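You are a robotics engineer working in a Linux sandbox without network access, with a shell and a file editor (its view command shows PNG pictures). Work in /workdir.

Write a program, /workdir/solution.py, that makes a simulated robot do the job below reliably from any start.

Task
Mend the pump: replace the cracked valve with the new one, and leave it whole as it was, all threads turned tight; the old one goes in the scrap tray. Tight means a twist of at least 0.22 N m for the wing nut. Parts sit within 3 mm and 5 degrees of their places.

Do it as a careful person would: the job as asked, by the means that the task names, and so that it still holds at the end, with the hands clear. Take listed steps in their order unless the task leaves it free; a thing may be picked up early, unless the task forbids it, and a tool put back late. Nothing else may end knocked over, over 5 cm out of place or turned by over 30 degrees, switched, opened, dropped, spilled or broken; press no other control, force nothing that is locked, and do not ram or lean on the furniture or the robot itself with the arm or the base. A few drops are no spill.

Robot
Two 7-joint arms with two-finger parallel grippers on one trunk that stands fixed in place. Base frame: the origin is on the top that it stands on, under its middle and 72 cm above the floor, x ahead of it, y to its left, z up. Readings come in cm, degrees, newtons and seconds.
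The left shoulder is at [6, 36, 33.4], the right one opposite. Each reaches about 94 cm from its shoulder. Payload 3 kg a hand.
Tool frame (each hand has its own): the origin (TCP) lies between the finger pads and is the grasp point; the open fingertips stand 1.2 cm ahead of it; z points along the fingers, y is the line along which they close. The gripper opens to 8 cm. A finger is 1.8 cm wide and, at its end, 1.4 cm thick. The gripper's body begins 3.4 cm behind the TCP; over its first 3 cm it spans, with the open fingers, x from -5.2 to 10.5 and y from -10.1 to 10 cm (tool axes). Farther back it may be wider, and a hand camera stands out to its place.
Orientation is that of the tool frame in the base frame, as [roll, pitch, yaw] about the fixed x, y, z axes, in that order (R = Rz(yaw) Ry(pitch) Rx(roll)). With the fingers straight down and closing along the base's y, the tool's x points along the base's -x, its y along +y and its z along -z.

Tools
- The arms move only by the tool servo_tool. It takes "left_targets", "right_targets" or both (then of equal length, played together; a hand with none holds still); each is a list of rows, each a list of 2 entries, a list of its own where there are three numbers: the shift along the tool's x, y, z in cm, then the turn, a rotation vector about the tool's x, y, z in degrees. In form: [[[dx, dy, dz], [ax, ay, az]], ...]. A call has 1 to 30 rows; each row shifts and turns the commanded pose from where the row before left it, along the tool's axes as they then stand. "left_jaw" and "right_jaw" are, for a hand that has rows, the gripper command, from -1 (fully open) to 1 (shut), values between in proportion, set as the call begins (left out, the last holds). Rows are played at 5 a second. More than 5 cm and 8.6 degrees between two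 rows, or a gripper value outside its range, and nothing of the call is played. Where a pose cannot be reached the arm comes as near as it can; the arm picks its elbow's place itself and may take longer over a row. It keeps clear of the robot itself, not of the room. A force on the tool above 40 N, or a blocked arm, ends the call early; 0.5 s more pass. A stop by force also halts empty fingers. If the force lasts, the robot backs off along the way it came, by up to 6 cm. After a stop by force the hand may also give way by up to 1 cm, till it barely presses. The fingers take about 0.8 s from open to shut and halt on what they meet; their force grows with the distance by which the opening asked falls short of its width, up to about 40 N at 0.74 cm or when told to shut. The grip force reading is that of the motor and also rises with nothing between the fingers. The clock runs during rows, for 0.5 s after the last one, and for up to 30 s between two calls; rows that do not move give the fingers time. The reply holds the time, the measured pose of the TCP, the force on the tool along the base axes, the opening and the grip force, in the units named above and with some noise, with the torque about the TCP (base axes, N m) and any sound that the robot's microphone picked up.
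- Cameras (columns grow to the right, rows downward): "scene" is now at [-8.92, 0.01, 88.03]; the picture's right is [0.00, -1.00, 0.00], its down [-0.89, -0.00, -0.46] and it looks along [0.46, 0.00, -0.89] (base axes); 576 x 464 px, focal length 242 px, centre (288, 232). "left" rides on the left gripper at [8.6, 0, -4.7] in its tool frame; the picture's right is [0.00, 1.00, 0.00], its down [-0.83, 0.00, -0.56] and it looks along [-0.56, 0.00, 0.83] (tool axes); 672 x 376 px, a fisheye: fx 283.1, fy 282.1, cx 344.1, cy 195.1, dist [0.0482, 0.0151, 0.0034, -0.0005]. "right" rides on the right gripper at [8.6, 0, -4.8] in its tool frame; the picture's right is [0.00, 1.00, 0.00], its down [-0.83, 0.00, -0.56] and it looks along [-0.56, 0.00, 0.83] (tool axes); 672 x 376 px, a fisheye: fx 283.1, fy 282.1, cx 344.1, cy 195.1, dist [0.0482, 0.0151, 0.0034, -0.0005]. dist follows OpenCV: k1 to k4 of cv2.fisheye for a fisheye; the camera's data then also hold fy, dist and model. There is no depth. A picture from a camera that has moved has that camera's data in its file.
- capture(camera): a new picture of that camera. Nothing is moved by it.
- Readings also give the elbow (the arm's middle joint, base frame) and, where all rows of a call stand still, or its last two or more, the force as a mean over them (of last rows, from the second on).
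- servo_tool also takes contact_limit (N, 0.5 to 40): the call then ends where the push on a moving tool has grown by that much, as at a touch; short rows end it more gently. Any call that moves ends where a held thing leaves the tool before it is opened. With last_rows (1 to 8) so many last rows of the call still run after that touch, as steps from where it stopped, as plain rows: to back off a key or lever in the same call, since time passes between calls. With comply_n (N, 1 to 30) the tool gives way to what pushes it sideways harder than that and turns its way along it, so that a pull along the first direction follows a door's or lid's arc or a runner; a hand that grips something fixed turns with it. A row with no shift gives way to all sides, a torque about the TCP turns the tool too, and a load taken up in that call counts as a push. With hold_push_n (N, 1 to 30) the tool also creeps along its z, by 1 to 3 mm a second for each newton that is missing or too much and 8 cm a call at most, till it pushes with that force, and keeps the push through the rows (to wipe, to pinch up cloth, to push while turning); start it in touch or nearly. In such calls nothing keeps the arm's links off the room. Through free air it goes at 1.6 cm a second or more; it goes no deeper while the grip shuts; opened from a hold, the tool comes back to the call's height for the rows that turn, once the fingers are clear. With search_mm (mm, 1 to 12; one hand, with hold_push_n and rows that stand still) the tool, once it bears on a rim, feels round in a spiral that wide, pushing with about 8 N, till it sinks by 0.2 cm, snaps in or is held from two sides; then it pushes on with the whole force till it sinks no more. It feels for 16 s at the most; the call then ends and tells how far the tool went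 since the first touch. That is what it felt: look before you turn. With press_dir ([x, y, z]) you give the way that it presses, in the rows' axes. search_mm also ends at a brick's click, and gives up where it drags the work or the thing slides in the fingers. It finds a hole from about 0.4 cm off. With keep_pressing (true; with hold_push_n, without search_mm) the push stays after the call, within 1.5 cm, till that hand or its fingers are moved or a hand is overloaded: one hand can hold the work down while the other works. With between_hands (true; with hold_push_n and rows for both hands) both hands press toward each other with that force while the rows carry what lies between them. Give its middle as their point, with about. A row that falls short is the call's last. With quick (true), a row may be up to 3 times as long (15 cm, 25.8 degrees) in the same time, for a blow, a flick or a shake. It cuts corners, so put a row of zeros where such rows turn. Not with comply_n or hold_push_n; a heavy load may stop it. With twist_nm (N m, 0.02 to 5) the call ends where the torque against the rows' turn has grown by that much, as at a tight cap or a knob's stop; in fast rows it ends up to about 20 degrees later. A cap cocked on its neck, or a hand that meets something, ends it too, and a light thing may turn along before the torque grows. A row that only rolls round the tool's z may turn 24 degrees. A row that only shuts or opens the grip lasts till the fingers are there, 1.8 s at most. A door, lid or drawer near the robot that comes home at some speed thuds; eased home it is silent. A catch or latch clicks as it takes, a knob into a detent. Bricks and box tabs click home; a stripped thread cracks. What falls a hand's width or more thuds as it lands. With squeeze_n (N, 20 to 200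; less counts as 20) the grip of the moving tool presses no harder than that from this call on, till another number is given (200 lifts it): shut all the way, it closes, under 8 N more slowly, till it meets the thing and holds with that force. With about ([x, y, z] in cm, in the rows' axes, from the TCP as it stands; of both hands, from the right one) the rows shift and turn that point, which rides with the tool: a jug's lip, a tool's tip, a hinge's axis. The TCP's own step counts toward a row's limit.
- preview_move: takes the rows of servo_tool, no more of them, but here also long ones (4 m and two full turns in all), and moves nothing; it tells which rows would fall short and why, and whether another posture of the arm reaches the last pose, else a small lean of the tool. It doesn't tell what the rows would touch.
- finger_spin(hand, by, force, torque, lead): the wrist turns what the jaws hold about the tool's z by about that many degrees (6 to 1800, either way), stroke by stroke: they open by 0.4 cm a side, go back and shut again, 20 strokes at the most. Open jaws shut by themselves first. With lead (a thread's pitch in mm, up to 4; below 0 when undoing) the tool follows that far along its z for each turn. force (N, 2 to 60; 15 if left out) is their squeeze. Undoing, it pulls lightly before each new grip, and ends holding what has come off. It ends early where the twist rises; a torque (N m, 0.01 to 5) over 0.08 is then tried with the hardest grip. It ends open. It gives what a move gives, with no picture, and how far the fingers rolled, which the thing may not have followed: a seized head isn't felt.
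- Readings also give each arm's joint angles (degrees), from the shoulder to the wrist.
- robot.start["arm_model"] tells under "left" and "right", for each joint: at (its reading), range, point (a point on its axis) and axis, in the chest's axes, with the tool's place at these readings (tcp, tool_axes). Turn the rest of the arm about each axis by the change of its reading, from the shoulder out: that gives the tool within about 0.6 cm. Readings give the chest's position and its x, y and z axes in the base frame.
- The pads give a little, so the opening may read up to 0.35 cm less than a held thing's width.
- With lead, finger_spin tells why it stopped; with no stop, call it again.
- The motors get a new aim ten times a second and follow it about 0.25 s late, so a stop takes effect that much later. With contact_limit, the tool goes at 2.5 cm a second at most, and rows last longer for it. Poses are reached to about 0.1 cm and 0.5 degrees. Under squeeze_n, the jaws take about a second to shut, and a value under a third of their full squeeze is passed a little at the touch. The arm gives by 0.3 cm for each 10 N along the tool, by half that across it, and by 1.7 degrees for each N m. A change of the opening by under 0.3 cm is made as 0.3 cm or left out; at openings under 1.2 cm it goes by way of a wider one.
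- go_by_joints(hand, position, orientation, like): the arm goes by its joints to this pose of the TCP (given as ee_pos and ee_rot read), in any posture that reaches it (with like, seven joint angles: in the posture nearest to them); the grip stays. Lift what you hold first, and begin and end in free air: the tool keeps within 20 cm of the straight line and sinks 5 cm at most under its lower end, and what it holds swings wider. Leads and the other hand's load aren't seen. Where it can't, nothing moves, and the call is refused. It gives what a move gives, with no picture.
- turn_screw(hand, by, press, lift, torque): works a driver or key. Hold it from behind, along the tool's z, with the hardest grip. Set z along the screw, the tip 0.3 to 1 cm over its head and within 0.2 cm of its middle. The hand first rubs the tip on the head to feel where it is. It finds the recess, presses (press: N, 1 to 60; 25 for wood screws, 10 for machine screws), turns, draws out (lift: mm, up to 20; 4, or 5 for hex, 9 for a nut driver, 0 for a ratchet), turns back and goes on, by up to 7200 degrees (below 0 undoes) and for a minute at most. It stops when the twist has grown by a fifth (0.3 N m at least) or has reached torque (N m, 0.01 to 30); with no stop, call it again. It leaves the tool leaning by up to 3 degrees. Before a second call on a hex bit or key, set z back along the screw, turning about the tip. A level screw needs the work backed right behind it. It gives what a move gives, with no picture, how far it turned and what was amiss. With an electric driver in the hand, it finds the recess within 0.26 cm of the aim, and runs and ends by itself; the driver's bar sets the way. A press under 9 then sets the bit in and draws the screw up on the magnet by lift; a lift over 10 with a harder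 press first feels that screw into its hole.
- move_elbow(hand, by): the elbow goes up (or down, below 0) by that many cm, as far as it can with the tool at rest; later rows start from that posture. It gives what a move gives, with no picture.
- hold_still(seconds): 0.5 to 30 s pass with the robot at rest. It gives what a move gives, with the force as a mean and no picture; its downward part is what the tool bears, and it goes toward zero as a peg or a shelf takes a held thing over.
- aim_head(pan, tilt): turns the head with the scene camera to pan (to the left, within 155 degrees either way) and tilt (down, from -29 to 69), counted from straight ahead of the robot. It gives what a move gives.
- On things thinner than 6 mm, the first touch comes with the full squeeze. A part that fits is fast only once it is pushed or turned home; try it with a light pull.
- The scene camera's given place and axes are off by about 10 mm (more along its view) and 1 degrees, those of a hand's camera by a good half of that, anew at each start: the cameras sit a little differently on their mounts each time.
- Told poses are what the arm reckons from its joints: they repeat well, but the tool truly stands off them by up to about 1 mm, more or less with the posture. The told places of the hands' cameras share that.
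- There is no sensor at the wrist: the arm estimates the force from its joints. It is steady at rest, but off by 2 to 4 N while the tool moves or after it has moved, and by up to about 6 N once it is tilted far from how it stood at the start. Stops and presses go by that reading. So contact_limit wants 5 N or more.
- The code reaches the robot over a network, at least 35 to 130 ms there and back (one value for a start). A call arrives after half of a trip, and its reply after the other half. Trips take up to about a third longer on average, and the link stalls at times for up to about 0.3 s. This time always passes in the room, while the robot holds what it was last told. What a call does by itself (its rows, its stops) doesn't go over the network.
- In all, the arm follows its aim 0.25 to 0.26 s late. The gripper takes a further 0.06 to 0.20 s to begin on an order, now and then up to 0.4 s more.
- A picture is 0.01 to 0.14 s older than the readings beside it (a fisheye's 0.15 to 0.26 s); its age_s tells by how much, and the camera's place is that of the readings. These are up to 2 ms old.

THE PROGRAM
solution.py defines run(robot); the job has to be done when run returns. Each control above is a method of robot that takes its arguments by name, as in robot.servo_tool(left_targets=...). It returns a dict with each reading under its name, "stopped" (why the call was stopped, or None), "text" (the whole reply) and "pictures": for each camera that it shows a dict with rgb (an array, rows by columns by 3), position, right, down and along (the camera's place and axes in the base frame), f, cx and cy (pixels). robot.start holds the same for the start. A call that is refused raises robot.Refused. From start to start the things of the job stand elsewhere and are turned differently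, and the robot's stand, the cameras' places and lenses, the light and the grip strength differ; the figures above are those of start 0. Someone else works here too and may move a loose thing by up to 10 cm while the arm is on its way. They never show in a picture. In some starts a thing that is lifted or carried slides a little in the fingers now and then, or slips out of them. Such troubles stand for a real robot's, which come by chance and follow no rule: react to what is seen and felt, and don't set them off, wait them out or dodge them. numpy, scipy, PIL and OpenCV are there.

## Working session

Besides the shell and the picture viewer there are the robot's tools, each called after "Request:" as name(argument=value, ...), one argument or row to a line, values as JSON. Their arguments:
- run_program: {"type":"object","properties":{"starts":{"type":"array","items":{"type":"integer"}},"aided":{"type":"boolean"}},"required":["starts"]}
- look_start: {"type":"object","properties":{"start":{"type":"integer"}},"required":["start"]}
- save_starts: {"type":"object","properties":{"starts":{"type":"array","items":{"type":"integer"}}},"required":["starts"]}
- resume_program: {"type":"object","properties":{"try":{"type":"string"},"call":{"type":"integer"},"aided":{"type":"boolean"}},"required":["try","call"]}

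Start 0 reads:
t: 0.0
left_ee_pos: [43.04, 32.69, 43.78]
left_ee_rot: [-179.9, -0.1, -179.9]
left_contact_force: [0.1, 0.0, -0.1]
left_ft_torque: [-0.01, 0.0, 0.0]
left_grip_width: 8.0
left_finger_force: 0.0
left_joint angles: [6.3, -34.1, -1.0, 135.8, -0.5, 78.4, 5.7]
left_elbow: [-4.81, 37.3, 64.19]
right_ee_pos: [60.27, -17.48, 41.49]
right_ee_rot: [-180.0, 0.0, -180.0]
right_contact_force: [0.0, -0.1, -0.1]
right_ft_torque: [0.01, 0.0, 0.02]
right_grip_width: 8.0
right_finger_force: 0.0
right_joint angles: [13.8, 2.0, 5.1, 103.8, -0.2, 74.3, 19.0]
right_elbow: [14.9, -33.11, 64.69]
chest position: [-0.01, -0.0, 33.39]
chest axes: [[1.0, 0.0, 0.0], [0.0, 1.0, 0.0], [0.0, 0.0, 1.0]]
head pan, tilt: [0.1, 62.5]
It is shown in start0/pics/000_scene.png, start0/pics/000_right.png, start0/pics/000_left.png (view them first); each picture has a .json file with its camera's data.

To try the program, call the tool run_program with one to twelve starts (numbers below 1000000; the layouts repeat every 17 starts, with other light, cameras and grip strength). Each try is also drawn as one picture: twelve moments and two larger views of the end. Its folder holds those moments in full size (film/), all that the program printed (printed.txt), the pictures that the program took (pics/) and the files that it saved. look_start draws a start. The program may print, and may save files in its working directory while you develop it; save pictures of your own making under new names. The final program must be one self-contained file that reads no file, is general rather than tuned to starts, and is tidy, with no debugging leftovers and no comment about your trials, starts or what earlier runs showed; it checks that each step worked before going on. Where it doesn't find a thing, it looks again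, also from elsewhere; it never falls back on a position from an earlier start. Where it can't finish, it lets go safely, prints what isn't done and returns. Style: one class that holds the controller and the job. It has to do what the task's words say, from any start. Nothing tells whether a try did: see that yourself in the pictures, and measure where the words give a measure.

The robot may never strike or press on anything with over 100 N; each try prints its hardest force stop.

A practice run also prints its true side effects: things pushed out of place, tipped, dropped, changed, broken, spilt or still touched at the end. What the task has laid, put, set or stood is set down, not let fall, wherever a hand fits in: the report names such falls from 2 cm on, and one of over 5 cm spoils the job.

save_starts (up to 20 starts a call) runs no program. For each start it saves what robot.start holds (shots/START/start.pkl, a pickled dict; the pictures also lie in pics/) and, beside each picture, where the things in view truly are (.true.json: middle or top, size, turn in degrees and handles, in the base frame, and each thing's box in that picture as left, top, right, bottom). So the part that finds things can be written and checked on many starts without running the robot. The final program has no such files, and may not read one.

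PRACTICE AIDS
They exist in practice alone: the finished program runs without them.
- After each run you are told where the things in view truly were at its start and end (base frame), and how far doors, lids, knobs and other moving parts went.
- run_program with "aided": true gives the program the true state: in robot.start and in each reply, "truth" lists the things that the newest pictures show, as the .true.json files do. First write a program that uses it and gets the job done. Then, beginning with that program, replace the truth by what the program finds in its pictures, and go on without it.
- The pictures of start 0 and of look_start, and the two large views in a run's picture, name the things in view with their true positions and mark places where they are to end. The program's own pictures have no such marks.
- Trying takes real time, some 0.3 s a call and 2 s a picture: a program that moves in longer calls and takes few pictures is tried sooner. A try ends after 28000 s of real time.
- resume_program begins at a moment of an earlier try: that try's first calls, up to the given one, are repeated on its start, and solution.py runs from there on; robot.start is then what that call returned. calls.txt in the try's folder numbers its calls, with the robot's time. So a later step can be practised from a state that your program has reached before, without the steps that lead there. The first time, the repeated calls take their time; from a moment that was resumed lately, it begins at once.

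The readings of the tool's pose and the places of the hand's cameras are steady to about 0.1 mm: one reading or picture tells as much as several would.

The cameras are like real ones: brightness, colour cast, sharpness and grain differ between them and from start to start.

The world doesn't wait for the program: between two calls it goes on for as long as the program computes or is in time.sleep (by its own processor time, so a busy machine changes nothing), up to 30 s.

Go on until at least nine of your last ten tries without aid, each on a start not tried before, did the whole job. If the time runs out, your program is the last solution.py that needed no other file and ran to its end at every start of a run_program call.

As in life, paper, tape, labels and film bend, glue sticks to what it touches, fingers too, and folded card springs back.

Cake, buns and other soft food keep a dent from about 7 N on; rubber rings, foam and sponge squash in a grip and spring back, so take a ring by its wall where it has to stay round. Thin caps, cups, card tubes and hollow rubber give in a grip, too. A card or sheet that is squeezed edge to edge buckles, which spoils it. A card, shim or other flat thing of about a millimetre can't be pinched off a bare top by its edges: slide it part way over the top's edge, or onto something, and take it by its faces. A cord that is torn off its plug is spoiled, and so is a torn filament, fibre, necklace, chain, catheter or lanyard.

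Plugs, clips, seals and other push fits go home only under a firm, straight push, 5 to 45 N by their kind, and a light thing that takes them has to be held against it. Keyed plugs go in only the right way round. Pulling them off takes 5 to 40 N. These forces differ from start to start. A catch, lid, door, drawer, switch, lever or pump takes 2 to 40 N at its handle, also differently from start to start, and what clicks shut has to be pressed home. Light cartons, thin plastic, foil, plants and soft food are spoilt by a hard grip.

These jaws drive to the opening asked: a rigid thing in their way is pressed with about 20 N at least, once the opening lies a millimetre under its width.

```bash
cd /workdir; ls -laR . | head -60; for f in start0/pics/*.json; do echo $f; cat $f; echo; done; nproc; free -g; python3 -c "import cv2, scipy, numpy; print(cv2.__version__, scipy.__version__, numpy.__version__)"
```

```text
.:
total 16
drwxr-xr-x  4 agent agent 4096 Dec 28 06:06 .
drwxr-xr-x 22 root  root  4096 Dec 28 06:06 ..
drwxr-xr-x  2 agent agent 4096 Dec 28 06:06 pics
drwxr-xr-x  3 agent agent 4096 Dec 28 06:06 start0

./pics:
total 8
drwxr-xr-x 2 agent agent 4096 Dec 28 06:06 .
drwxr-xr-x 4 agent agent 4096 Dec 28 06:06 ..

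./start0:
total 12
drwxr-xr-x 3 agent agent 4096 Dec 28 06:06 .
drwxr-xr-x 4 agent agent 4096 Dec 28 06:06 ..
drwxr-xr-x 2 agent agent 4096 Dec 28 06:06 pics

./start0/pics:
total 1040
drwxr-xr-x 2 agent agent   4096 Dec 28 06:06 .
drwxr-xr-x 3 agent agent   4096 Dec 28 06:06 ..
-rw-r--r-- 1 agent agent    266 Jan  1  1970 000_left.json
-rw-r--r-- 1 agent agent 344154 Jan  1  1970 000_left.png
-rw-r--r-- 1 agent agent    268 Jan  1  1970 000_right.json
-rw-r--r-- 1 agent agent 249895 Jan  1  1970 000_right.png
-rw-r--r-- 1 agent agent    189 Jan  1  1970 000_scene.json
-rw-r--r-- 1 agent agent 440479 Jan  1  1970 000_scene.png
start0/pics/000_left.json
{"position": [34.53, 32.66, 48.55], "right": [-0.0013, 1.0, -0.0008], "down": [0.8274, 0.0016, 0.5617], "along": [0.5617, -0.0, -0.8274], "f": 283.1, "cx": 344.1, "cy": 195.1, "fy": 282.1, "dist": [0.0482, 0.0151, 0.0034, -0.0005], "model": "fisheye", "age_s": 0.17}
start0/pics/000_right.json
{"position": [51.64, -17.51, 46.25], "right": [-0.0004, 1.0, 0.0009], "down": [0.827, -0.0002, 0.5623], "along": [0.5623, 0.0009, -0.827], "f": 283.1, "cx": 344.1, "cy": 195.1, "fy": 282.1, "dist": [0.0482, 0.0151, 0.0034, -0.0005], "model": "fisheye", "age_s": 0.183}
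start0/pics/000_scene.json
{"position": [-8.92, 0.01, 88.03], "right": [0.0012, -1.0, 0.0], "down": [-0.8866, -0.001, -0.4625], "along": [0.4625, 0.0005, -0.8866], "f": 242.0, "cx": 288.0, "cy": 232.0, "age_s": 0.05}
2
               total        used        free      shared  buff/cache   available
Mem:               3           0           3           0           0           3
Swap:              0           0           0
4.12.0 1.16.1 2.3.5
```

View /workdir/start0/pics/000_scene.png

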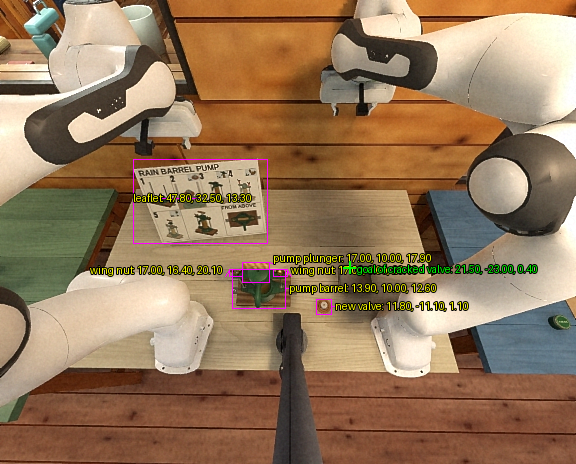

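View /workdir/start0/pics/000_right.png

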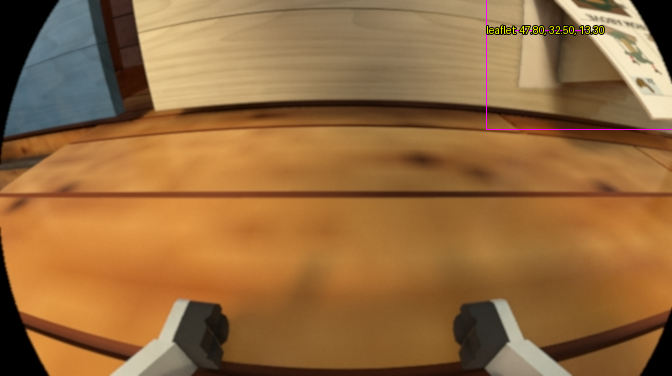

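View /workdir/start0/pics/000_left.png

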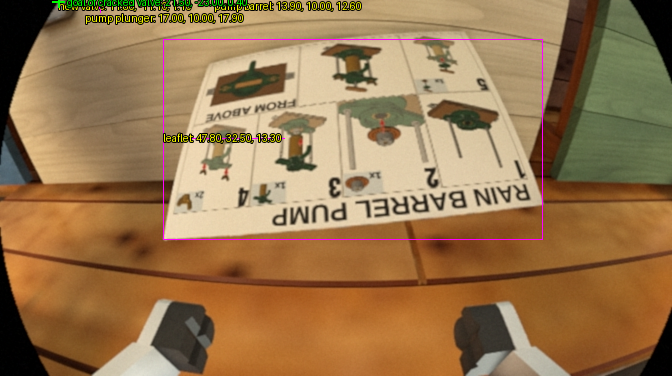

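Request:
save_starts(
  starts=[0,1,2,3,4,5,6,7,8,9,10,11,12,13,14,15,16],
)

```text
shots/0: start.pkl, pics/000_scene.true.json, pics/000_right.true.json, pics/000_left.true.json
shots/1: start.pkl, pics/000_scene.true.json, pics/000_right.true.json, pics/000_left.true.json
shots/2: start.pkl, pics/000_scene.true.json, pics/000_right.true.json, pics/000_left.true.json
shots/3: start.pkl, pics/000_scene.true.json, pics/000_right.true.json, pics/000_left.true.json
shots/4: start.pkl, pics/000_scene.true.json, pics/000_right.true.json, pics/000_left.true.json
shots/5: start.pkl, pics/000_scene.true.json, pics/000_right.true.json, pics/000_left.true.json
shots/6: start.pkl, pics/000_scene.true.json, pics/000_right.true.json, pics/000_left.true.json
shots/7: start.pkl, pics/000_scene.true.json, pics/000_right.true.json, pics/000_left.true.json
shots/8: start.pkl, pics/000_scene.true.json, pics/000_right.true.json, pics/000_left.true.json
shots/9: start.pkl, pics/000_scene.true.json, pics/000_right.true.json, pics/000_left.true.json
shots/10: start.pkl, pics/000_scene.true.json, pics/000_right.true.json, pics/000_left.true.json
shots/11: start.pkl, pics/000_scene.true.json, pics/000_right.true.json, pics/000_left.true.json
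shots/12: start.pkl, pics/000_scene.true.json, pics/000_right.true.json, pics/000_left.true.json
shots/13: start.pkl, pics/000_scene.true.json, pics/000_right.true.json, pics/000_left.true.json
shots/14: start.pkl, pics/000_scene.true.json, pics/000_right.true.json, pics/000_left.true.json
shots/15: start.pkl, pics/000_scene.true.json, pics/000_right.true.json, pics/000_left.true.json
shots/16: start.pkl, pics/000_scene.true.json, pics/000_right.true.json, pics/000_left.true.json
```

Request:
look_start(
  start=1,
)

```text
t: 0.0
left_ee_pos: [45.7, 48.19, 38.78]
left_ee_rot: [-179.9, -0.1, 180.0]
left_contact_force: [0.0, 0.2, 0.0]
left_ft_torque: [-0.06, 0.05, 0.07]
left_grip_width: 8.0
left_finger_force: 0.1
left_joint angles: [-15.1, -25.3, -1.8, 136.2, -0.8, 69.2, -16.4]
left_elbow: [0.1, 34.7, 65.5]
right_ee_pos: [48.2, 5.62, 42.86]
right_ee_rot: [-180.0, 0.0, 180.0]
right_contact_force: [-0.1, -0.1, -0.1]
right_ft_torque: [0.05, 0.0, 0.03]
right_grip_width: 8.0
right_finger_force: 0.0
right_joint angles: [39.0, 5.4, 5.9, 97.5, -0.6, 77.1, 45.0]
right_elbow: [14.11, -28.3, 64.12]
chest position: [-0.0, 0.01, 33.39]
chest axes: [[1.0, 0.0, 0.0], [0.0, 1.0, 0.0], [0.0, 0.0, 1.0]]
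head pan, tilt: [2.8, 60.5]
pictures: runs/002_start1/pics/000_scene.png, runs/002_start1/pics/000_right.png, runs/002_start1/pics/000_left.png
```

```bash
cd /workdir; cat shots/0/pics/000_scene.true.json; echo; python3 -c "
import pickle
d=pickle.load(open('shots/0/start.pkl','rb'))
for k,v in d.items():
    if k=='pictures':
        for c,p in v.items(): print(c,{kk:(vv if kk!='rgb' else vv.shape) for kk,vv in p.items()})
    else: print(k,':',v)
"
```

```text
{"time_s": 0.0, "things": [{"name": "new valve", "centre": [11.8, -11.1, 1.1], "size": [5.0, 5.0, 2.1], "yaw": -87.0, "tilt": 0, "foot_top_z": [0.0, 2.1], "box": [316, 299, 331, 314]}, {"name": "pump barrel", "centre": [13.9, 10.0, 12.6], "size": [15.8, 12.3, 14.5], "yaw": -90.0, "tilt": 0, "foot_top_z": [5.4, 19.9], "box": [232, 269, 285, 308]}, {"name": "pump plunger", "centre": [17.0, 10.0, 17.9], "size": [7.2, 6.0, 16.1], "yaw": -90.0, "tilt": 0, "foot_top_z": [9.9, 26.0], "box": [242, 262, 269, 282]}, {"name": "wing nut", "centre": [17.0, 16.4, 20.1], "size": [3.8, 1.6, 2.4], "yaw": -90.0, "tilt": 0, "foot_top_z": [18.9, 21.3], "box": [229, 269, 242, 276]}, {"name": "wing nut", "centre": [17.0, 3.6, 20.1], "size": [3.8, 1.6, 2.4], "yaw": -90.0, "tilt": 0, "foot_top_z": [18.9, 21.3], "box": [273, 269, 287, 276]}, {"name": "scrap", "top": [21.5, -23.0, 0.4], "size": [11.4, 9.4], "yaw": -92.0}, {"name": "leaflet", "centre": [47.8, 32.5, 13.3], "size": [42.0, 19.3, 26.5], "yaw": -83.0, "tilt": 0, "foot_top_z": [0.0, 26.5], "box": [133, 159, 267, 243]}]}
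stopped : None
text : t: 0.0
left_ee_pos: [43.04, 32.69, 43.78]
left_ee_rot: [-179.9, -0.1, -179.9]
left_contact_force: [0.1, 0.0, -0.1]
left_ft_torque: [-0.01, 0.0, 0.0]
left_grip_width: 8.0
left_finger_force: 0.0
left_joint angles: [6.3, -34.1, -1.0, 135.8, -0.5, 78.4, 5.7]
left_elbow: [-4.81, 37.3, 64.19]
right_ee_pos: [60.27, -17.48, 41.49]
right_ee_rot: [-180.0, 0.0, -180.0]
right_contact_force: [0.0, -0.1, -0.1]
right_ft_torque: [0.01, 0.0, 0.02]
right_grip_width: 8.0
right_finger_force: 0.0
right_joint angles: [13.8, 2.0, 5.1, 103.8, -0.2, 74.3, 19.0]
right_elbow: [14.9, -33.11, 64.69]
chest position: [-0.01, -0.0, 33.39]
chest axes: [[1.0, 0.0, 0.0], [0.0, 1.0, 0.0], [0.0, 0.0, 1.0]]
head pan, tilt: [0.1, 62.5]
t : 0.0
left_ee_pos : [43.04, 32.69, 43.78]
left_ee_rot : [-179.9, -0.1, -179.9]
left_contact_force : [0.1, 0.0, -0.1]
left_ft_torque : [-0.01, 0.0, 0.0]
left_grip_width : 8.0
left_finger_force : 0.0
left_joint angles : [6.3, -34.1, -1.0, 135.8, -0.5, 78.4, 5.7]
left_elbow : [-4.81, 37.3, 64.19]
right_ee_pos : [60.27, -17.48, 41.49]
right_ee_rot : [-180.0, 0.0, -180.0]
right_contact_force : [0.0, -0.1, -0.1]
right_ft_torque : [0.01, 0.0, 0.02]
right_grip_width : 8.0
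right_finger_force : 0.0
right_joint angles : [13.8, 2.0, 5.1, 103.8, -0.2, 74.3, 19.0]
right_elbow : [14.9, -33.11, 64.69]
chest position : [-0.01, -0.0, 33.39]
chest axes : [[1.0, 0.0, 0.0], [0.0, 1.0, 0.0], [0.0, 0.0, 1.0]]
head pan, tilt : [0.1, 62.5]
scene {'position': array([-8.920e+00,  1.000e-02,  8.803e+01]), 'right': array([ 0.0012, -1.    ,  0.    ]), 'down': array([-0.8866, -0.001 , -0.4625]), 'along': array([ 4.625e-01,  5.000e-04, -8.866e-01]), 'f': 242.0, 'cx': 288.0, 'cy': 232.0, 'age_s': 0.05, 'rgb': (464, 576, 3)}
right {'position': array([ 51.64, -17.51,  46.25]), 'right': array([-4.e-04,  1.e+00,  9.e-04]), 'down': array([ 8.270e-01, -2.000e-04,  5.623e-01]), 'along': array([ 0.5623,  0.0009, -0.827 ]), 'f': 283.1, 'cx': 344.1, 'cy': 195.1, 'fy': 282.1, 'dist': array([ 0.0482,  0.0151,  0.0034, -0.0005]), 'model': 'fisheye', 'age_s': 0.183, 'rgb': (376, 672, 3)}
left {'position': array([34.53, 32.66, 48.55]), 'right': array([-1.3e-03,  1.0e+00, -8.0e-04]), 'down': array([0.8274, 0.0016, 0.5617]), 'along': array([ 0.5617, -0.    , -0.8274]), 'f': 283.1, 'cx': 344.1, 'cy': 195.1, 'fy': 282.1, 'dist': array([ 0.0482,  0.0151,  0.0034, -0.0005]), 'model': 'fisheye', 'age_s': 0.17, 'rgb': (376, 672, 3)}
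arm_model : {'left': {'at': [6.34, -34.09, -1.02, 135.76, -0.45, 78.37, 5.68], 'range': [[-164.0, 164.0], [-99.0, 99.0], [-164.0, 164.0], [6.0, 174.0], [-164.0, 164.0], [-33.0, 179.0], [-209.0, 119.0]], 'point': [[6.0, 36.0, 0.0], [6.0, 36.0, 0.0], [-11.6, 37.96, 26.17], [-4.8, 37.35, 30.8], [34.3, 33.59, 31.1], [34.3, 33.59, 31.1], [43.05, 32.71, 20.4]], 'axis': [[0.0, 0.0, -1.0], [0.1104, 0.9939, 0.0], [0.5571, -0.0619, -0.8282], [0.0957, 0.9954, -0.01], [-0.9746, 0.0958, 0.2024], [0.0973, 0.9953, -0.0022], [0.001, 0.0021, 1.0]], 'slides': [False, False, False, False, False, False, False], 'tcp': [43.04, 32.69, 10.4], 'tool_axes': [[-1.0, -0.0016, 0.001], [-0.0016, 1.0, -0.0021], [-0.001, -0.0021, -1.0]]}, 'right': {'at': [13.84, 2.03, 5.09, 103.77, -0.2, 74.26, 18.95], 'range': [[-164.0, 164.0], [-99.0, 99.0], [-164.0, 164.0], [6.0, 174.0], [-164.0, 164.0], [-33.0, 179.0], [-209.0, 119.0]], 'point': [[6.0, -36.0, 0.0], [6.0, -36.0, 0.0], [7.09, -35.73, 31.58], [14.88, -33.06, 31.29], [51.96, -20.34, 28.79], [51.96, -20.34, 28.79], [60.27, -17.48, 18.08]], 'axis': [[0.0, 0.0, 1.0], [-0.2392, 0.971, 0.0], [0.0344, 0.0085, 0.9994], [-0.3243, 0.9459, 0.0031], [0.91, 0.3129, -0.272], [-0.3252, 0.9457, -0.0002], [-0.0007, -0.0004, -1.0]], 'slides': [False, False, False, False, False, False, False], 'tcp': [60.27, -17.49, 8.08], 'tool_axes': [[-1.0, -0.0005, 0.0007], [-0.0005, 1.0, -0.0004], [-0.0007, -0.0004, -1.0]]}}
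```

View /workdir/runs/002_start1/pics/000_scene.png

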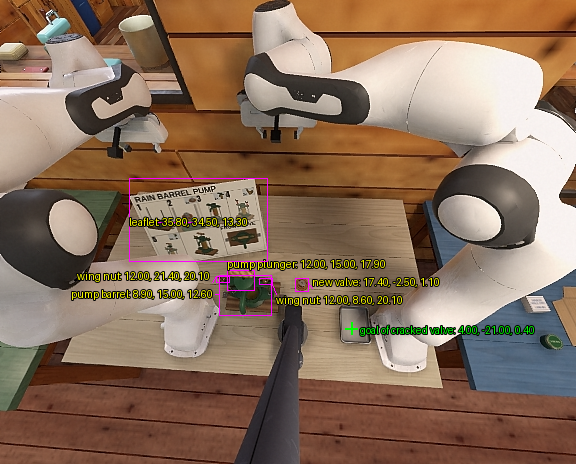

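```bash
cd /workdir; python3 -c "
import json,pickle
for s in range(17):
    d=pickle.load(open(f'shots/{s}/start.pkl','rb'))
    print('---',s,d['left_ee_pos'],d['right_ee_pos'],d['text'].split('head pan')[1], d['pictures']['scene']['position'], d['pictures']['scene']['f'], d['chest position'])
    seen={}
    for c in ['scene','left','right']:
        for t in json.load(open(f'shots/{s}/pics/000_{c}.true.json'))['things']:
            seen[(t['name'],str(t.get('centre',t.get('top'))))]=t
    for t in seen.values():
        print('   ',t['name'],t.get('centre',t.get('top')),t['size'],t['yaw'],t.get('foot_top_z'))
"
python3 -c "
from PIL import Image
import pickle
ims=[Image.fromarray(pickle.load(open(f'/workdir/shots/{s}/start.pkl','rb'))['pictures']['scene']['rgb']) for s in range(17)]
for k in range(2):
    M=Image.new('RGB',(576*3,464*3))
    for i,im in enumerate(ims[k*9:k*9+9]):
        M.paste(im,(576*(i%3),464*(i//3)))
    M.save(f'/workdir/pics/all{k}.png')
"
```

```text
--- 0 [43.04, 32.69, 43.78] [60.27, -17.48, 41.49] , tilt: [0.1, 62.5] [-8.920e+00  1.000e-02  8.803e+01] 242.0 [-0.01, -0.0, 33.39]
    new valve [11.8, -11.1, 1.1] [5.0, 5.0, 2.1] -87.0 [0.0, 2.1]
    pump barrel [13.9, 10.0, 12.6] [15.8, 12.3, 14.5] -90.0 [5.4, 19.9]
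    pump plunger [17.0, 10.0, 17.9] [7.2, 6.0, 16.1] -90.0 [9.9, 26.0]
    wing nut [17.0, 16.4, 20.1] [3.8, 1.6, 2.4] -90.0 [18.9, 21.3]
    wing nut [17.0, 3.6, 20.1] [3.8, 1.6, 2.4] -90.0 [18.9, 21.3]
    scrap [21.5, -23.0, 0.4] [11.4, 9.4] -92.0 None
    leaflet [47.8, 32.5, 13.3] [42.0, 19.3, 26.5] -83.0 [0.0, 26.5]
--- 1 [45.7, 48.19, 38.78] [48.2, 5.62, 42.86] , tilt: [2.8, 60.5] [-8.66  0.36 88.28] 240.1 [-0.0, 0.01, 33.39]
    new valve [17.4, -2.5, 1.1] [5.0, 5.0, 2.1] 149.0 [0.0, 2.1]
    pump barrel [8.9, 15.0, 12.6] [15.8, 12.3, 14.5] -90.0 [5.4, 19.9]
    pump plunger [12.0, 15.0, 17.9] [7.2, 6.0, 16.1] -90.0 [9.9, 26.0]
    wing nut [12.0, 21.4, 20.1] [3.8, 1.6, 2.4] -90.0 [18.9, 21.3]
    wing nut [12.0, 8.6, 20.1] [3.8, 1.6, 2.4] -90.0 [18.9, 21.3]
    scrap [4.0, -21.0, 0.4] [11.4, 9.4] 0.0 None
    leaflet [35.8, 34.5, 13.3] [42.0, 19.3, 26.5] -77.0 [0.0, 26.5]
--- 2 [35.72, 37.42, 44.48] [48.53, 0.09, 47.57] , tilt: [0.5, 71.8] [-1.034e+01  6.000e-02  8.700e+01] 295.6 [-0.0, -0.01, 33.39]
    new valve [19.5, -6.9, 1.1] [5.0, 5.0, 2.1] -126.0 [0.0, 2.1]
    pump barrel [8.9, 15.0, 12.6] [15.8, 12.3, 14.5] -90.0 [5.4, 19.9]
    pump plunger [12.0, 15.0, 17.9] [7.2, 6.0, 16.1] -90.0 [9.9, 26.0]
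    wing nut [12.0, 21.4, 20.1] [3.8, 1.6, 2.4] -90.0 [18.9, 21.3]
    wing nut [12.0, 8.6, 20.1] [3.8, 1.6, 2.4] -90.0 [18.9, 21.3]
    scrap [4.0, -21.0, 0.4] [11.4, 9.4] 0.0 None
    leaflet [31.5, 41.5, 13.3] [42.0, 19.3, 26.5] -75.0 [0.0, 26.5]
--- 3 [37.24, 50.02, 41.19] [40.91, 3.89, 46.25] , tilt: [3.9, 61.6] [-8.83  0.49 88.14] 272.9 [-0.01, 0.01, 33.39]
    new valve [20.4, -6.6, 1.1] [5.0, 5.0, 2.1] -96.0 [0.0, 2.1]
    pump barrel [8.9, 15.0, 12.6] [15.8, 12.3, 14.5] -90.0 [5.4, 19.9]
    pump plunger [12.0, 15.0, 17.9] [7.2, 6.0, 16.1] -90.0 [9.9, 26.0]
    wing nut [12.0, 21.4, 20.1] [3.8, 1.6, 2.4] -90.0 [18.9, 21.3]
    wing nut [12.0, 8.6, 20.1] [3.8, 1.6, 2.4] -90.0 [18.9, 21.3]
    scrap [4.0, -21.0, 0.4] [11.4, 9.4] 0.0 None
    leaflet [36.1, 37.8, 13.3] [42.0, 19.3, 26.5] -93.0 [0.0, 26.5]
--- 4 [49.64, 21.49, 39.95] [53.46, -24.18, 39.18] , tilt: [-30.7, 68.8] [-10.72  -3.14  87.31] 264.5 [0.01, -0.01, 33.4]
    new valve [21.8, -8.5, 1.1] [5.0, 5.0, 2.1] -160.0 [0.0, 2.1]
    pump barrel [8.9, 5.0, 12.6] [15.8, 12.3, 14.5] -90.0 [5.4, 19.9]
    pump plunger [12.0, 5.0, 17.9] [7.2, 6.0, 16.1] -90.0 [9.9, 26.0]
    wing nut [12.0, 11.4, 20.1] [3.8, 1.6, 2.4] -90.0 [18.9, 21.3]
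    wing nut [12.0, -1.4, 20.1] [3.8, 1.6, 2.4] -90.0 [18.9, 21.3]
    scrap [20.4, -24.4, 0.4] [11.4, 9.4] -115.0 None
    leaflet [36.3, 35.5, 13.3] [42.0, 19.3, 26.5] -78.0 [0.0, 26.5]
--- 5 [40.88, 53.04, 48.92] [40.77, 4.9, 47.1] , tilt: [8.7, 64.6] [-9.31  1.03 87.78] 243.7 [-0.0, 0.02, 33.39]
    new valve [24.9, -10.3, 1.1] [5.0, 5.0, 2.1] 20.0 [0.0, 2.1]
    pump barrel [8.9, 15.0, 12.6] [15.8, 12.3, 14.5] -90.0 [5.4, 19.9]
    pump plunger [12.0, 15.0, 17.9] [7.2, 6.0, 16.1] -90.0 [9.9, 26.0]
    wing nut [12.0, 21.4, 20.1] [3.8, 1.6, 2.4] -90.0 [18.9, 21.3]
    wing nut [12.0, 8.6, 20.1] [3.8, 1.6, 2.4] -90.0 [18.9, 21.3]
    scrap [4.0, -21.0, 0.4] [11.4, 9.4] 0.0 None
    leaflet [36.5, 44.6, 13.3] [42.0, 19.3, 26.5] -90.0 [0.0, 26.5]
--- 6 [36.19, 51.57, 49.64] [48.47, 2.1, 44.01] , tilt: [-4.0, 71.8] [-10.36  -0.4   87.  ] 266.2 [0.0, 0.0, 33.4]
    new valve [19.5, -2.3, 1.1] [5.0, 5.0, 2.1] -11.0 [0.0, 2.1]
    pump barrel [8.9, 15.0, 12.6] [15.8, 12.3, 14.5] -90.0 [5.4, 19.9]
    pump plunger [12.0, 15.0, 17.9] [7.2, 6.0, 16.1] -90.0 [9.9, 26.0]
    wing nut [12.0, 21.4, 20.1] [3.8, 1.6, 2.4] -90.0 [18.9, 21.3]
    wing nut [12.0, 8.6, 20.1] [3.8, 1.6, 2.4] -90.0 [18.9, 21.3]
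    scrap [4.0, -21.0, 0.4] [11.4, 9.4] 0.0 None
    leaflet [29.4, 45.8, 13.3] [42.0, 19.3, 26.5] -90.0 [0.0, 26.5]
--- 7 [38.22, 40.9, 39.12] [48.03, 6.65, 43.84] , tilt: [15.9, 64.1] [-9.42  1.88 87.84] 290.0 [0.01, 0.02, 33.4]
    new valve [23.5, 7.5, 1.1] [5.0, 5.0, 2.1] 129.0 [0.0, 2.1]
    pump barrel [8.9, 15.0, 12.6] [15.8, 12.3, 14.5] -90.0 [5.4, 19.9]
    pump plunger [12.0, 15.0, 17.9] [7.2, 6.0, 16.1] -90.0 [9.9, 26.0]
    wing nut [12.0, 21.4, 20.1] [3.8, 1.6, 2.4] -90.0 [18.9, 21.3]
    wing nut [12.0, 8.6, 20.1] [3.8, 1.6, 2.4] -90.0 [18.9, 21.3]
    scrap [18.8, -12.4, 0.4] [11.4, 9.4] -47.0 None
    leaflet [31.0, 51.7, 13.3] [42.0, 19.3, 26.5] -89.0 [0.0, 26.5]
--- 8 [39.26, 47.27, 49.55] [48.5, 1.3, 39.9] , tilt: [-13.6, 64.8] [-9.45 -1.58 87.75] 233.2 [0.02, -0.01, 33.41]
    new valve [17.4, -10.6, 1.1] [5.0, 5.0, 2.1] -123.0 [0.0, 2.1]
    pump barrel [8.9, 15.0, 12.6] [15.8, 12.3, 14.5] -90.0 [5.4, 19.9]
    pump plunger [12.0, 15.0, 17.9] [7.2, 6.0, 16.1] -90.0 [9.9, 26.0]
    wing nut [12.0, 21.4, 20.1] [3.8, 1.6, 2.4] -90.0 [18.9, 21.3]
    wing nut [12.0, 8.6, 20.1] [3.8, 1.6, 2.4] -90.0 [18.9, 21.3]
    scrap [4.0, -21.0, 0.4] [11.4, 9.4] 0.0 None
    leaflet [36.1, 48.4, 13.3] [42.0, 19.3, 26.5] -93.0 [0.0, 26.5]
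--- 9 [38.53, 40.27, 47.31] [48.4, 3.06, 49.76] , tilt: [-1.2, 67.2] [-9.61 -0.14 87.49] 237.5 [0.01, -0.02, 33.4]
    new valve [22.7, 7.4, 1.1] [5.0, 5.0, 2.1] -102.0 [0.0, 2.1]
    pump barrel [8.9, 15.0, 12.6] [15.8, 12.3, 14.5] -90.0 [5.4, 19.9]
    pump plunger [12.0, 15.0, 17.9] [7.2, 6.0, 16.1] -90.0 [9.9, 26.0]
    wing nut [12.0, 21.4, 20.1] [3.8, 1.6, 2.4] -90.0 [18.9, 21.3]
    wing nut [12.0, 8.6, 20.1] [3.8, 1.6, 2.4] -90.0 [18.9, 21.3]
    scrap [4.0, -21.0, 0.4] [11.4, 9.4] 0.0 None
    leaflet [30.5, 47.0, 13.3] [42.0, 19.3, 26.5] -102.0 [0.0, 26.5]
--- 10 [39.19, 42.75, 46.94] [48.5, 1.66, 48.8] , tilt: [-7.9, 69.3] [-10.01  -0.82  87.25] 265.7 [-0.01, 0.02, 33.4]
    new valve [16.0, -5.0, 1.1] [5.0, 5.0, 2.1] 63.0 [0.0, 2.1]
    pump barrel [8.9, 15.0, 12.6] [15.8, 12.3, 14.5] -90.0 [5.4, 19.9]
    pump plunger [12.0, 15.0, 17.9] [7.2, 6.0, 16.1] -90.0 [9.9, 26.0]
    wing nut [12.0, 21.4, 20.1] [3.8, 1.6, 2.4] -90.0 [18.9, 21.3]
    wing nut [12.0, 8.6, 20.1] [3.8, 1.6, 2.4] -90.0 [18.9, 21.3]
    scrap [4.0, -21.0, 0.4] [11.4, 9.4] 0.0 None
    leaflet [36.2, 51.4, 13.3] [42.0, 19.3, 26.5] -78.0 [0.0, 26.5]
--- 11 [40.39, 44.64, 44.09] [48.26, 5.04, 40.55] , tilt: [-2.2, 71.6] [-10.33  -0.21  87.01] 252.2 [0.01, 0.01, 33.39]
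    new valve [17.6, -2.7, 1.1] [5.0, 5.0, 2.1] -81.0 [0.0, 2.1]
    pump barrel [13.9, 15.0, 12.6] [15.8, 12.3, 14.5] -90.0 [5.4, 19.9]
    pump plunger [17.0, 15.0, 17.9] [7.2, 6.0, 16.1] -90.0 [9.9, 26.0]
    wing nut [17.0, 21.4, 20.1] [3.8, 1.6, 2.4] -90.0 [18.9, 21.3]
    wing nut [17.0, 8.6, 20.1] [3.8, 1.6, 2.4] -90.0 [18.9, 21.3]
    scrap [9.0, -21.0, 0.4] [11.4, 9.4] 0.0 None
    leaflet [36.2, 50.6, 13.3] [42.0, 19.3, 26.5] -75.0 [0.0, 26.5]
--- 12 [37.95, 55.43, 40.99] [48.14, 6.16, 43.56] , tilt: [9.7, 65.6] [-9.48  1.11 87.66] 277.3 [0.01, 0.01, 33.41]
    new valve [30.5, 11.8, 1.1] [5.0, 5.0, 2.1] 18.0 [0.0, 2.1]
    pump barrel [13.9, 20.0, 12.6] [15.8, 12.3, 14.5] -90.0 [5.4, 19.9]
    pump plunger [17.0, 20.0, 17.9] [7.2, 6.0, 16.1] -90.0 [9.9, 26.0]
    wing nut [17.0, 26.4, 20.1] [3.8, 1.6, 2.4] -90.0 [18.9, 21.3]
    wing nut [17.0, 13.6, 20.1] [3.8, 1.6, 2.4] -90.0 [18.9, 21.3]
    scrap [9.0, -16.0, 0.4] [11.4, 9.4] 0.0 None
    leaflet [42.8, 40.4, 13.3] [42.0, 19.3, 26.5] -76.0 [0.0, 26.5]
--- 13 [38.14, 40.97, 39.27] [54.72, 4.06, 38.84] , tilt: [16.5, 64.8] [-9.54  1.91 87.76] 278.1 [0.01, 0.01, 33.4]
    new valve [9.6, 2.0, 1.1] [5.0, 5.0, 2.1] -163.0 [0.0, 2.1]
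    pump barrel [13.9, 20.0, 12.6] [15.8, 12.3, 14.5] -90.0 [5.4, 19.9]
    pump plunger [17.0, 20.0, 17.9] [7.2, 6.0, 16.1] -90.0 [9.9, 26.0]
    wing nut [17.0, 26.4, 20.1] [3.8, 1.6, 2.4] -90.0 [18.9, 21.3]
    wing nut [17.0, 13.6, 20.1] [3.8, 1.6, 2.4] -90.0 [18.9, 21.3]
    scrap [9.0, -16.0, 0.4] [11.4, 9.4] 0.0 None
    leaflet [49.5, 39.9, 13.3] [42.0, 19.3, 26.5] -93.0 [0.0, 26.5]
--- 14 [34.57, 38.77, 48.44] [48.5, 0.9, 47.3] , tilt: [34.4, 70.7] [-11.19   3.3   87.11] 225.9 [-0.01, 0.03, 33.41]
    new valve [0.3, 22.4, 1.1] [5.0, 5.0, 2.1] -159.0 [0.0, 2.1]
    pump barrel [8.9, 15.0, 12.6] [15.8, 12.3, 14.5] -90.0 [5.4, 19.9]
    pump plunger [12.0, 15.0, 17.9] [7.2, 6.0, 16.1] -90.0 [9.9, 26.0]
    wing nut [12.0, 21.4, 20.1] [3.8, 1.6, 2.4] -90.0 [18.9, 21.3]
    wing nut [12.0, 8.6, 20.1] [3.8, 1.6, 2.4] -90.0 [18.9, 21.3]
    scrap [17.1, -4.4, 0.4] [11.4, 9.4] -5.0 None
    leaflet [33.8, 37.0, 13.3] [42.0, 19.3, 26.5] -74.0 [0.0, 26.5]
--- 15 [45.93, 48.47, 41.06] [40.76, 5.18, 47.69] , tilt: [17.9, 70.3] [-10.39   1.81  87.15] 240.9 [0.01, 0.01, 33.4]
    new valve [20.2, -2.4, 1.1] [5.0, 5.0, 2.1] -176.0 [0.0, 2.1]
    pump barrel [13.9, 20.0, 12.6] [15.8, 12.3, 14.5] -90.0 [5.4, 19.9]
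    pump plunger [17.0, 20.0, 17.9] [7.2, 6.0, 16.1] -90.0 [9.9, 26.0]
    wing nut [17.0, 26.4, 20.1] [3.8, 1.6, 2.4] -90.0 [18.9, 21.3]
    wing nut [17.0, 13.6, 20.1] [3.8, 1.6, 2.4] -90.0 [18.9, 21.3]
    scrap [9.0, -16.0, 0.4] [11.4, 9.4] 0.0 None
    leaflet [43.9, 37.1, 13.3] [42.0, 19.3, 26.5] -71.0 [0.0, 26.5]
--- 16 [36.26, 41.92, 41.8] [48.5, 1.07, 48.21] , tilt: [-9.1, 71.6] [-10.39  -0.89  87.01] 234.4 [-0.01, 0.01, 33.4]
    new valve [16.7, -3.5, 1.1] [5.0, 5.0, 2.1] -153.0 [0.0, 2.1]
    pump barrel [8.9, 15.0, 12.6] [15.8, 12.3, 14.5] -90.0 [5.4, 19.9]
    pump plunger [12.0, 15.0, 17.9] [7.2, 6.0, 16.1] -90.0 [9.9, 26.0]
    wing nut [12.0, 21.4, 20.1] [3.8, 1.6, 2.4] -90.0 [18.9, 21.3]
    wing nut [12.0, 8.6, 20.1] [3.8, 1.6, 2.4] -90.0 [18.9, 21.3]
    scrap [4.0, -21.0, 0.4] [11.4, 9.4] 0.0 None
    leaflet [32.0, 42.5, 13.3] [42.0, 19.3, 26.5] -89.0 [0.0, 26.5]
```

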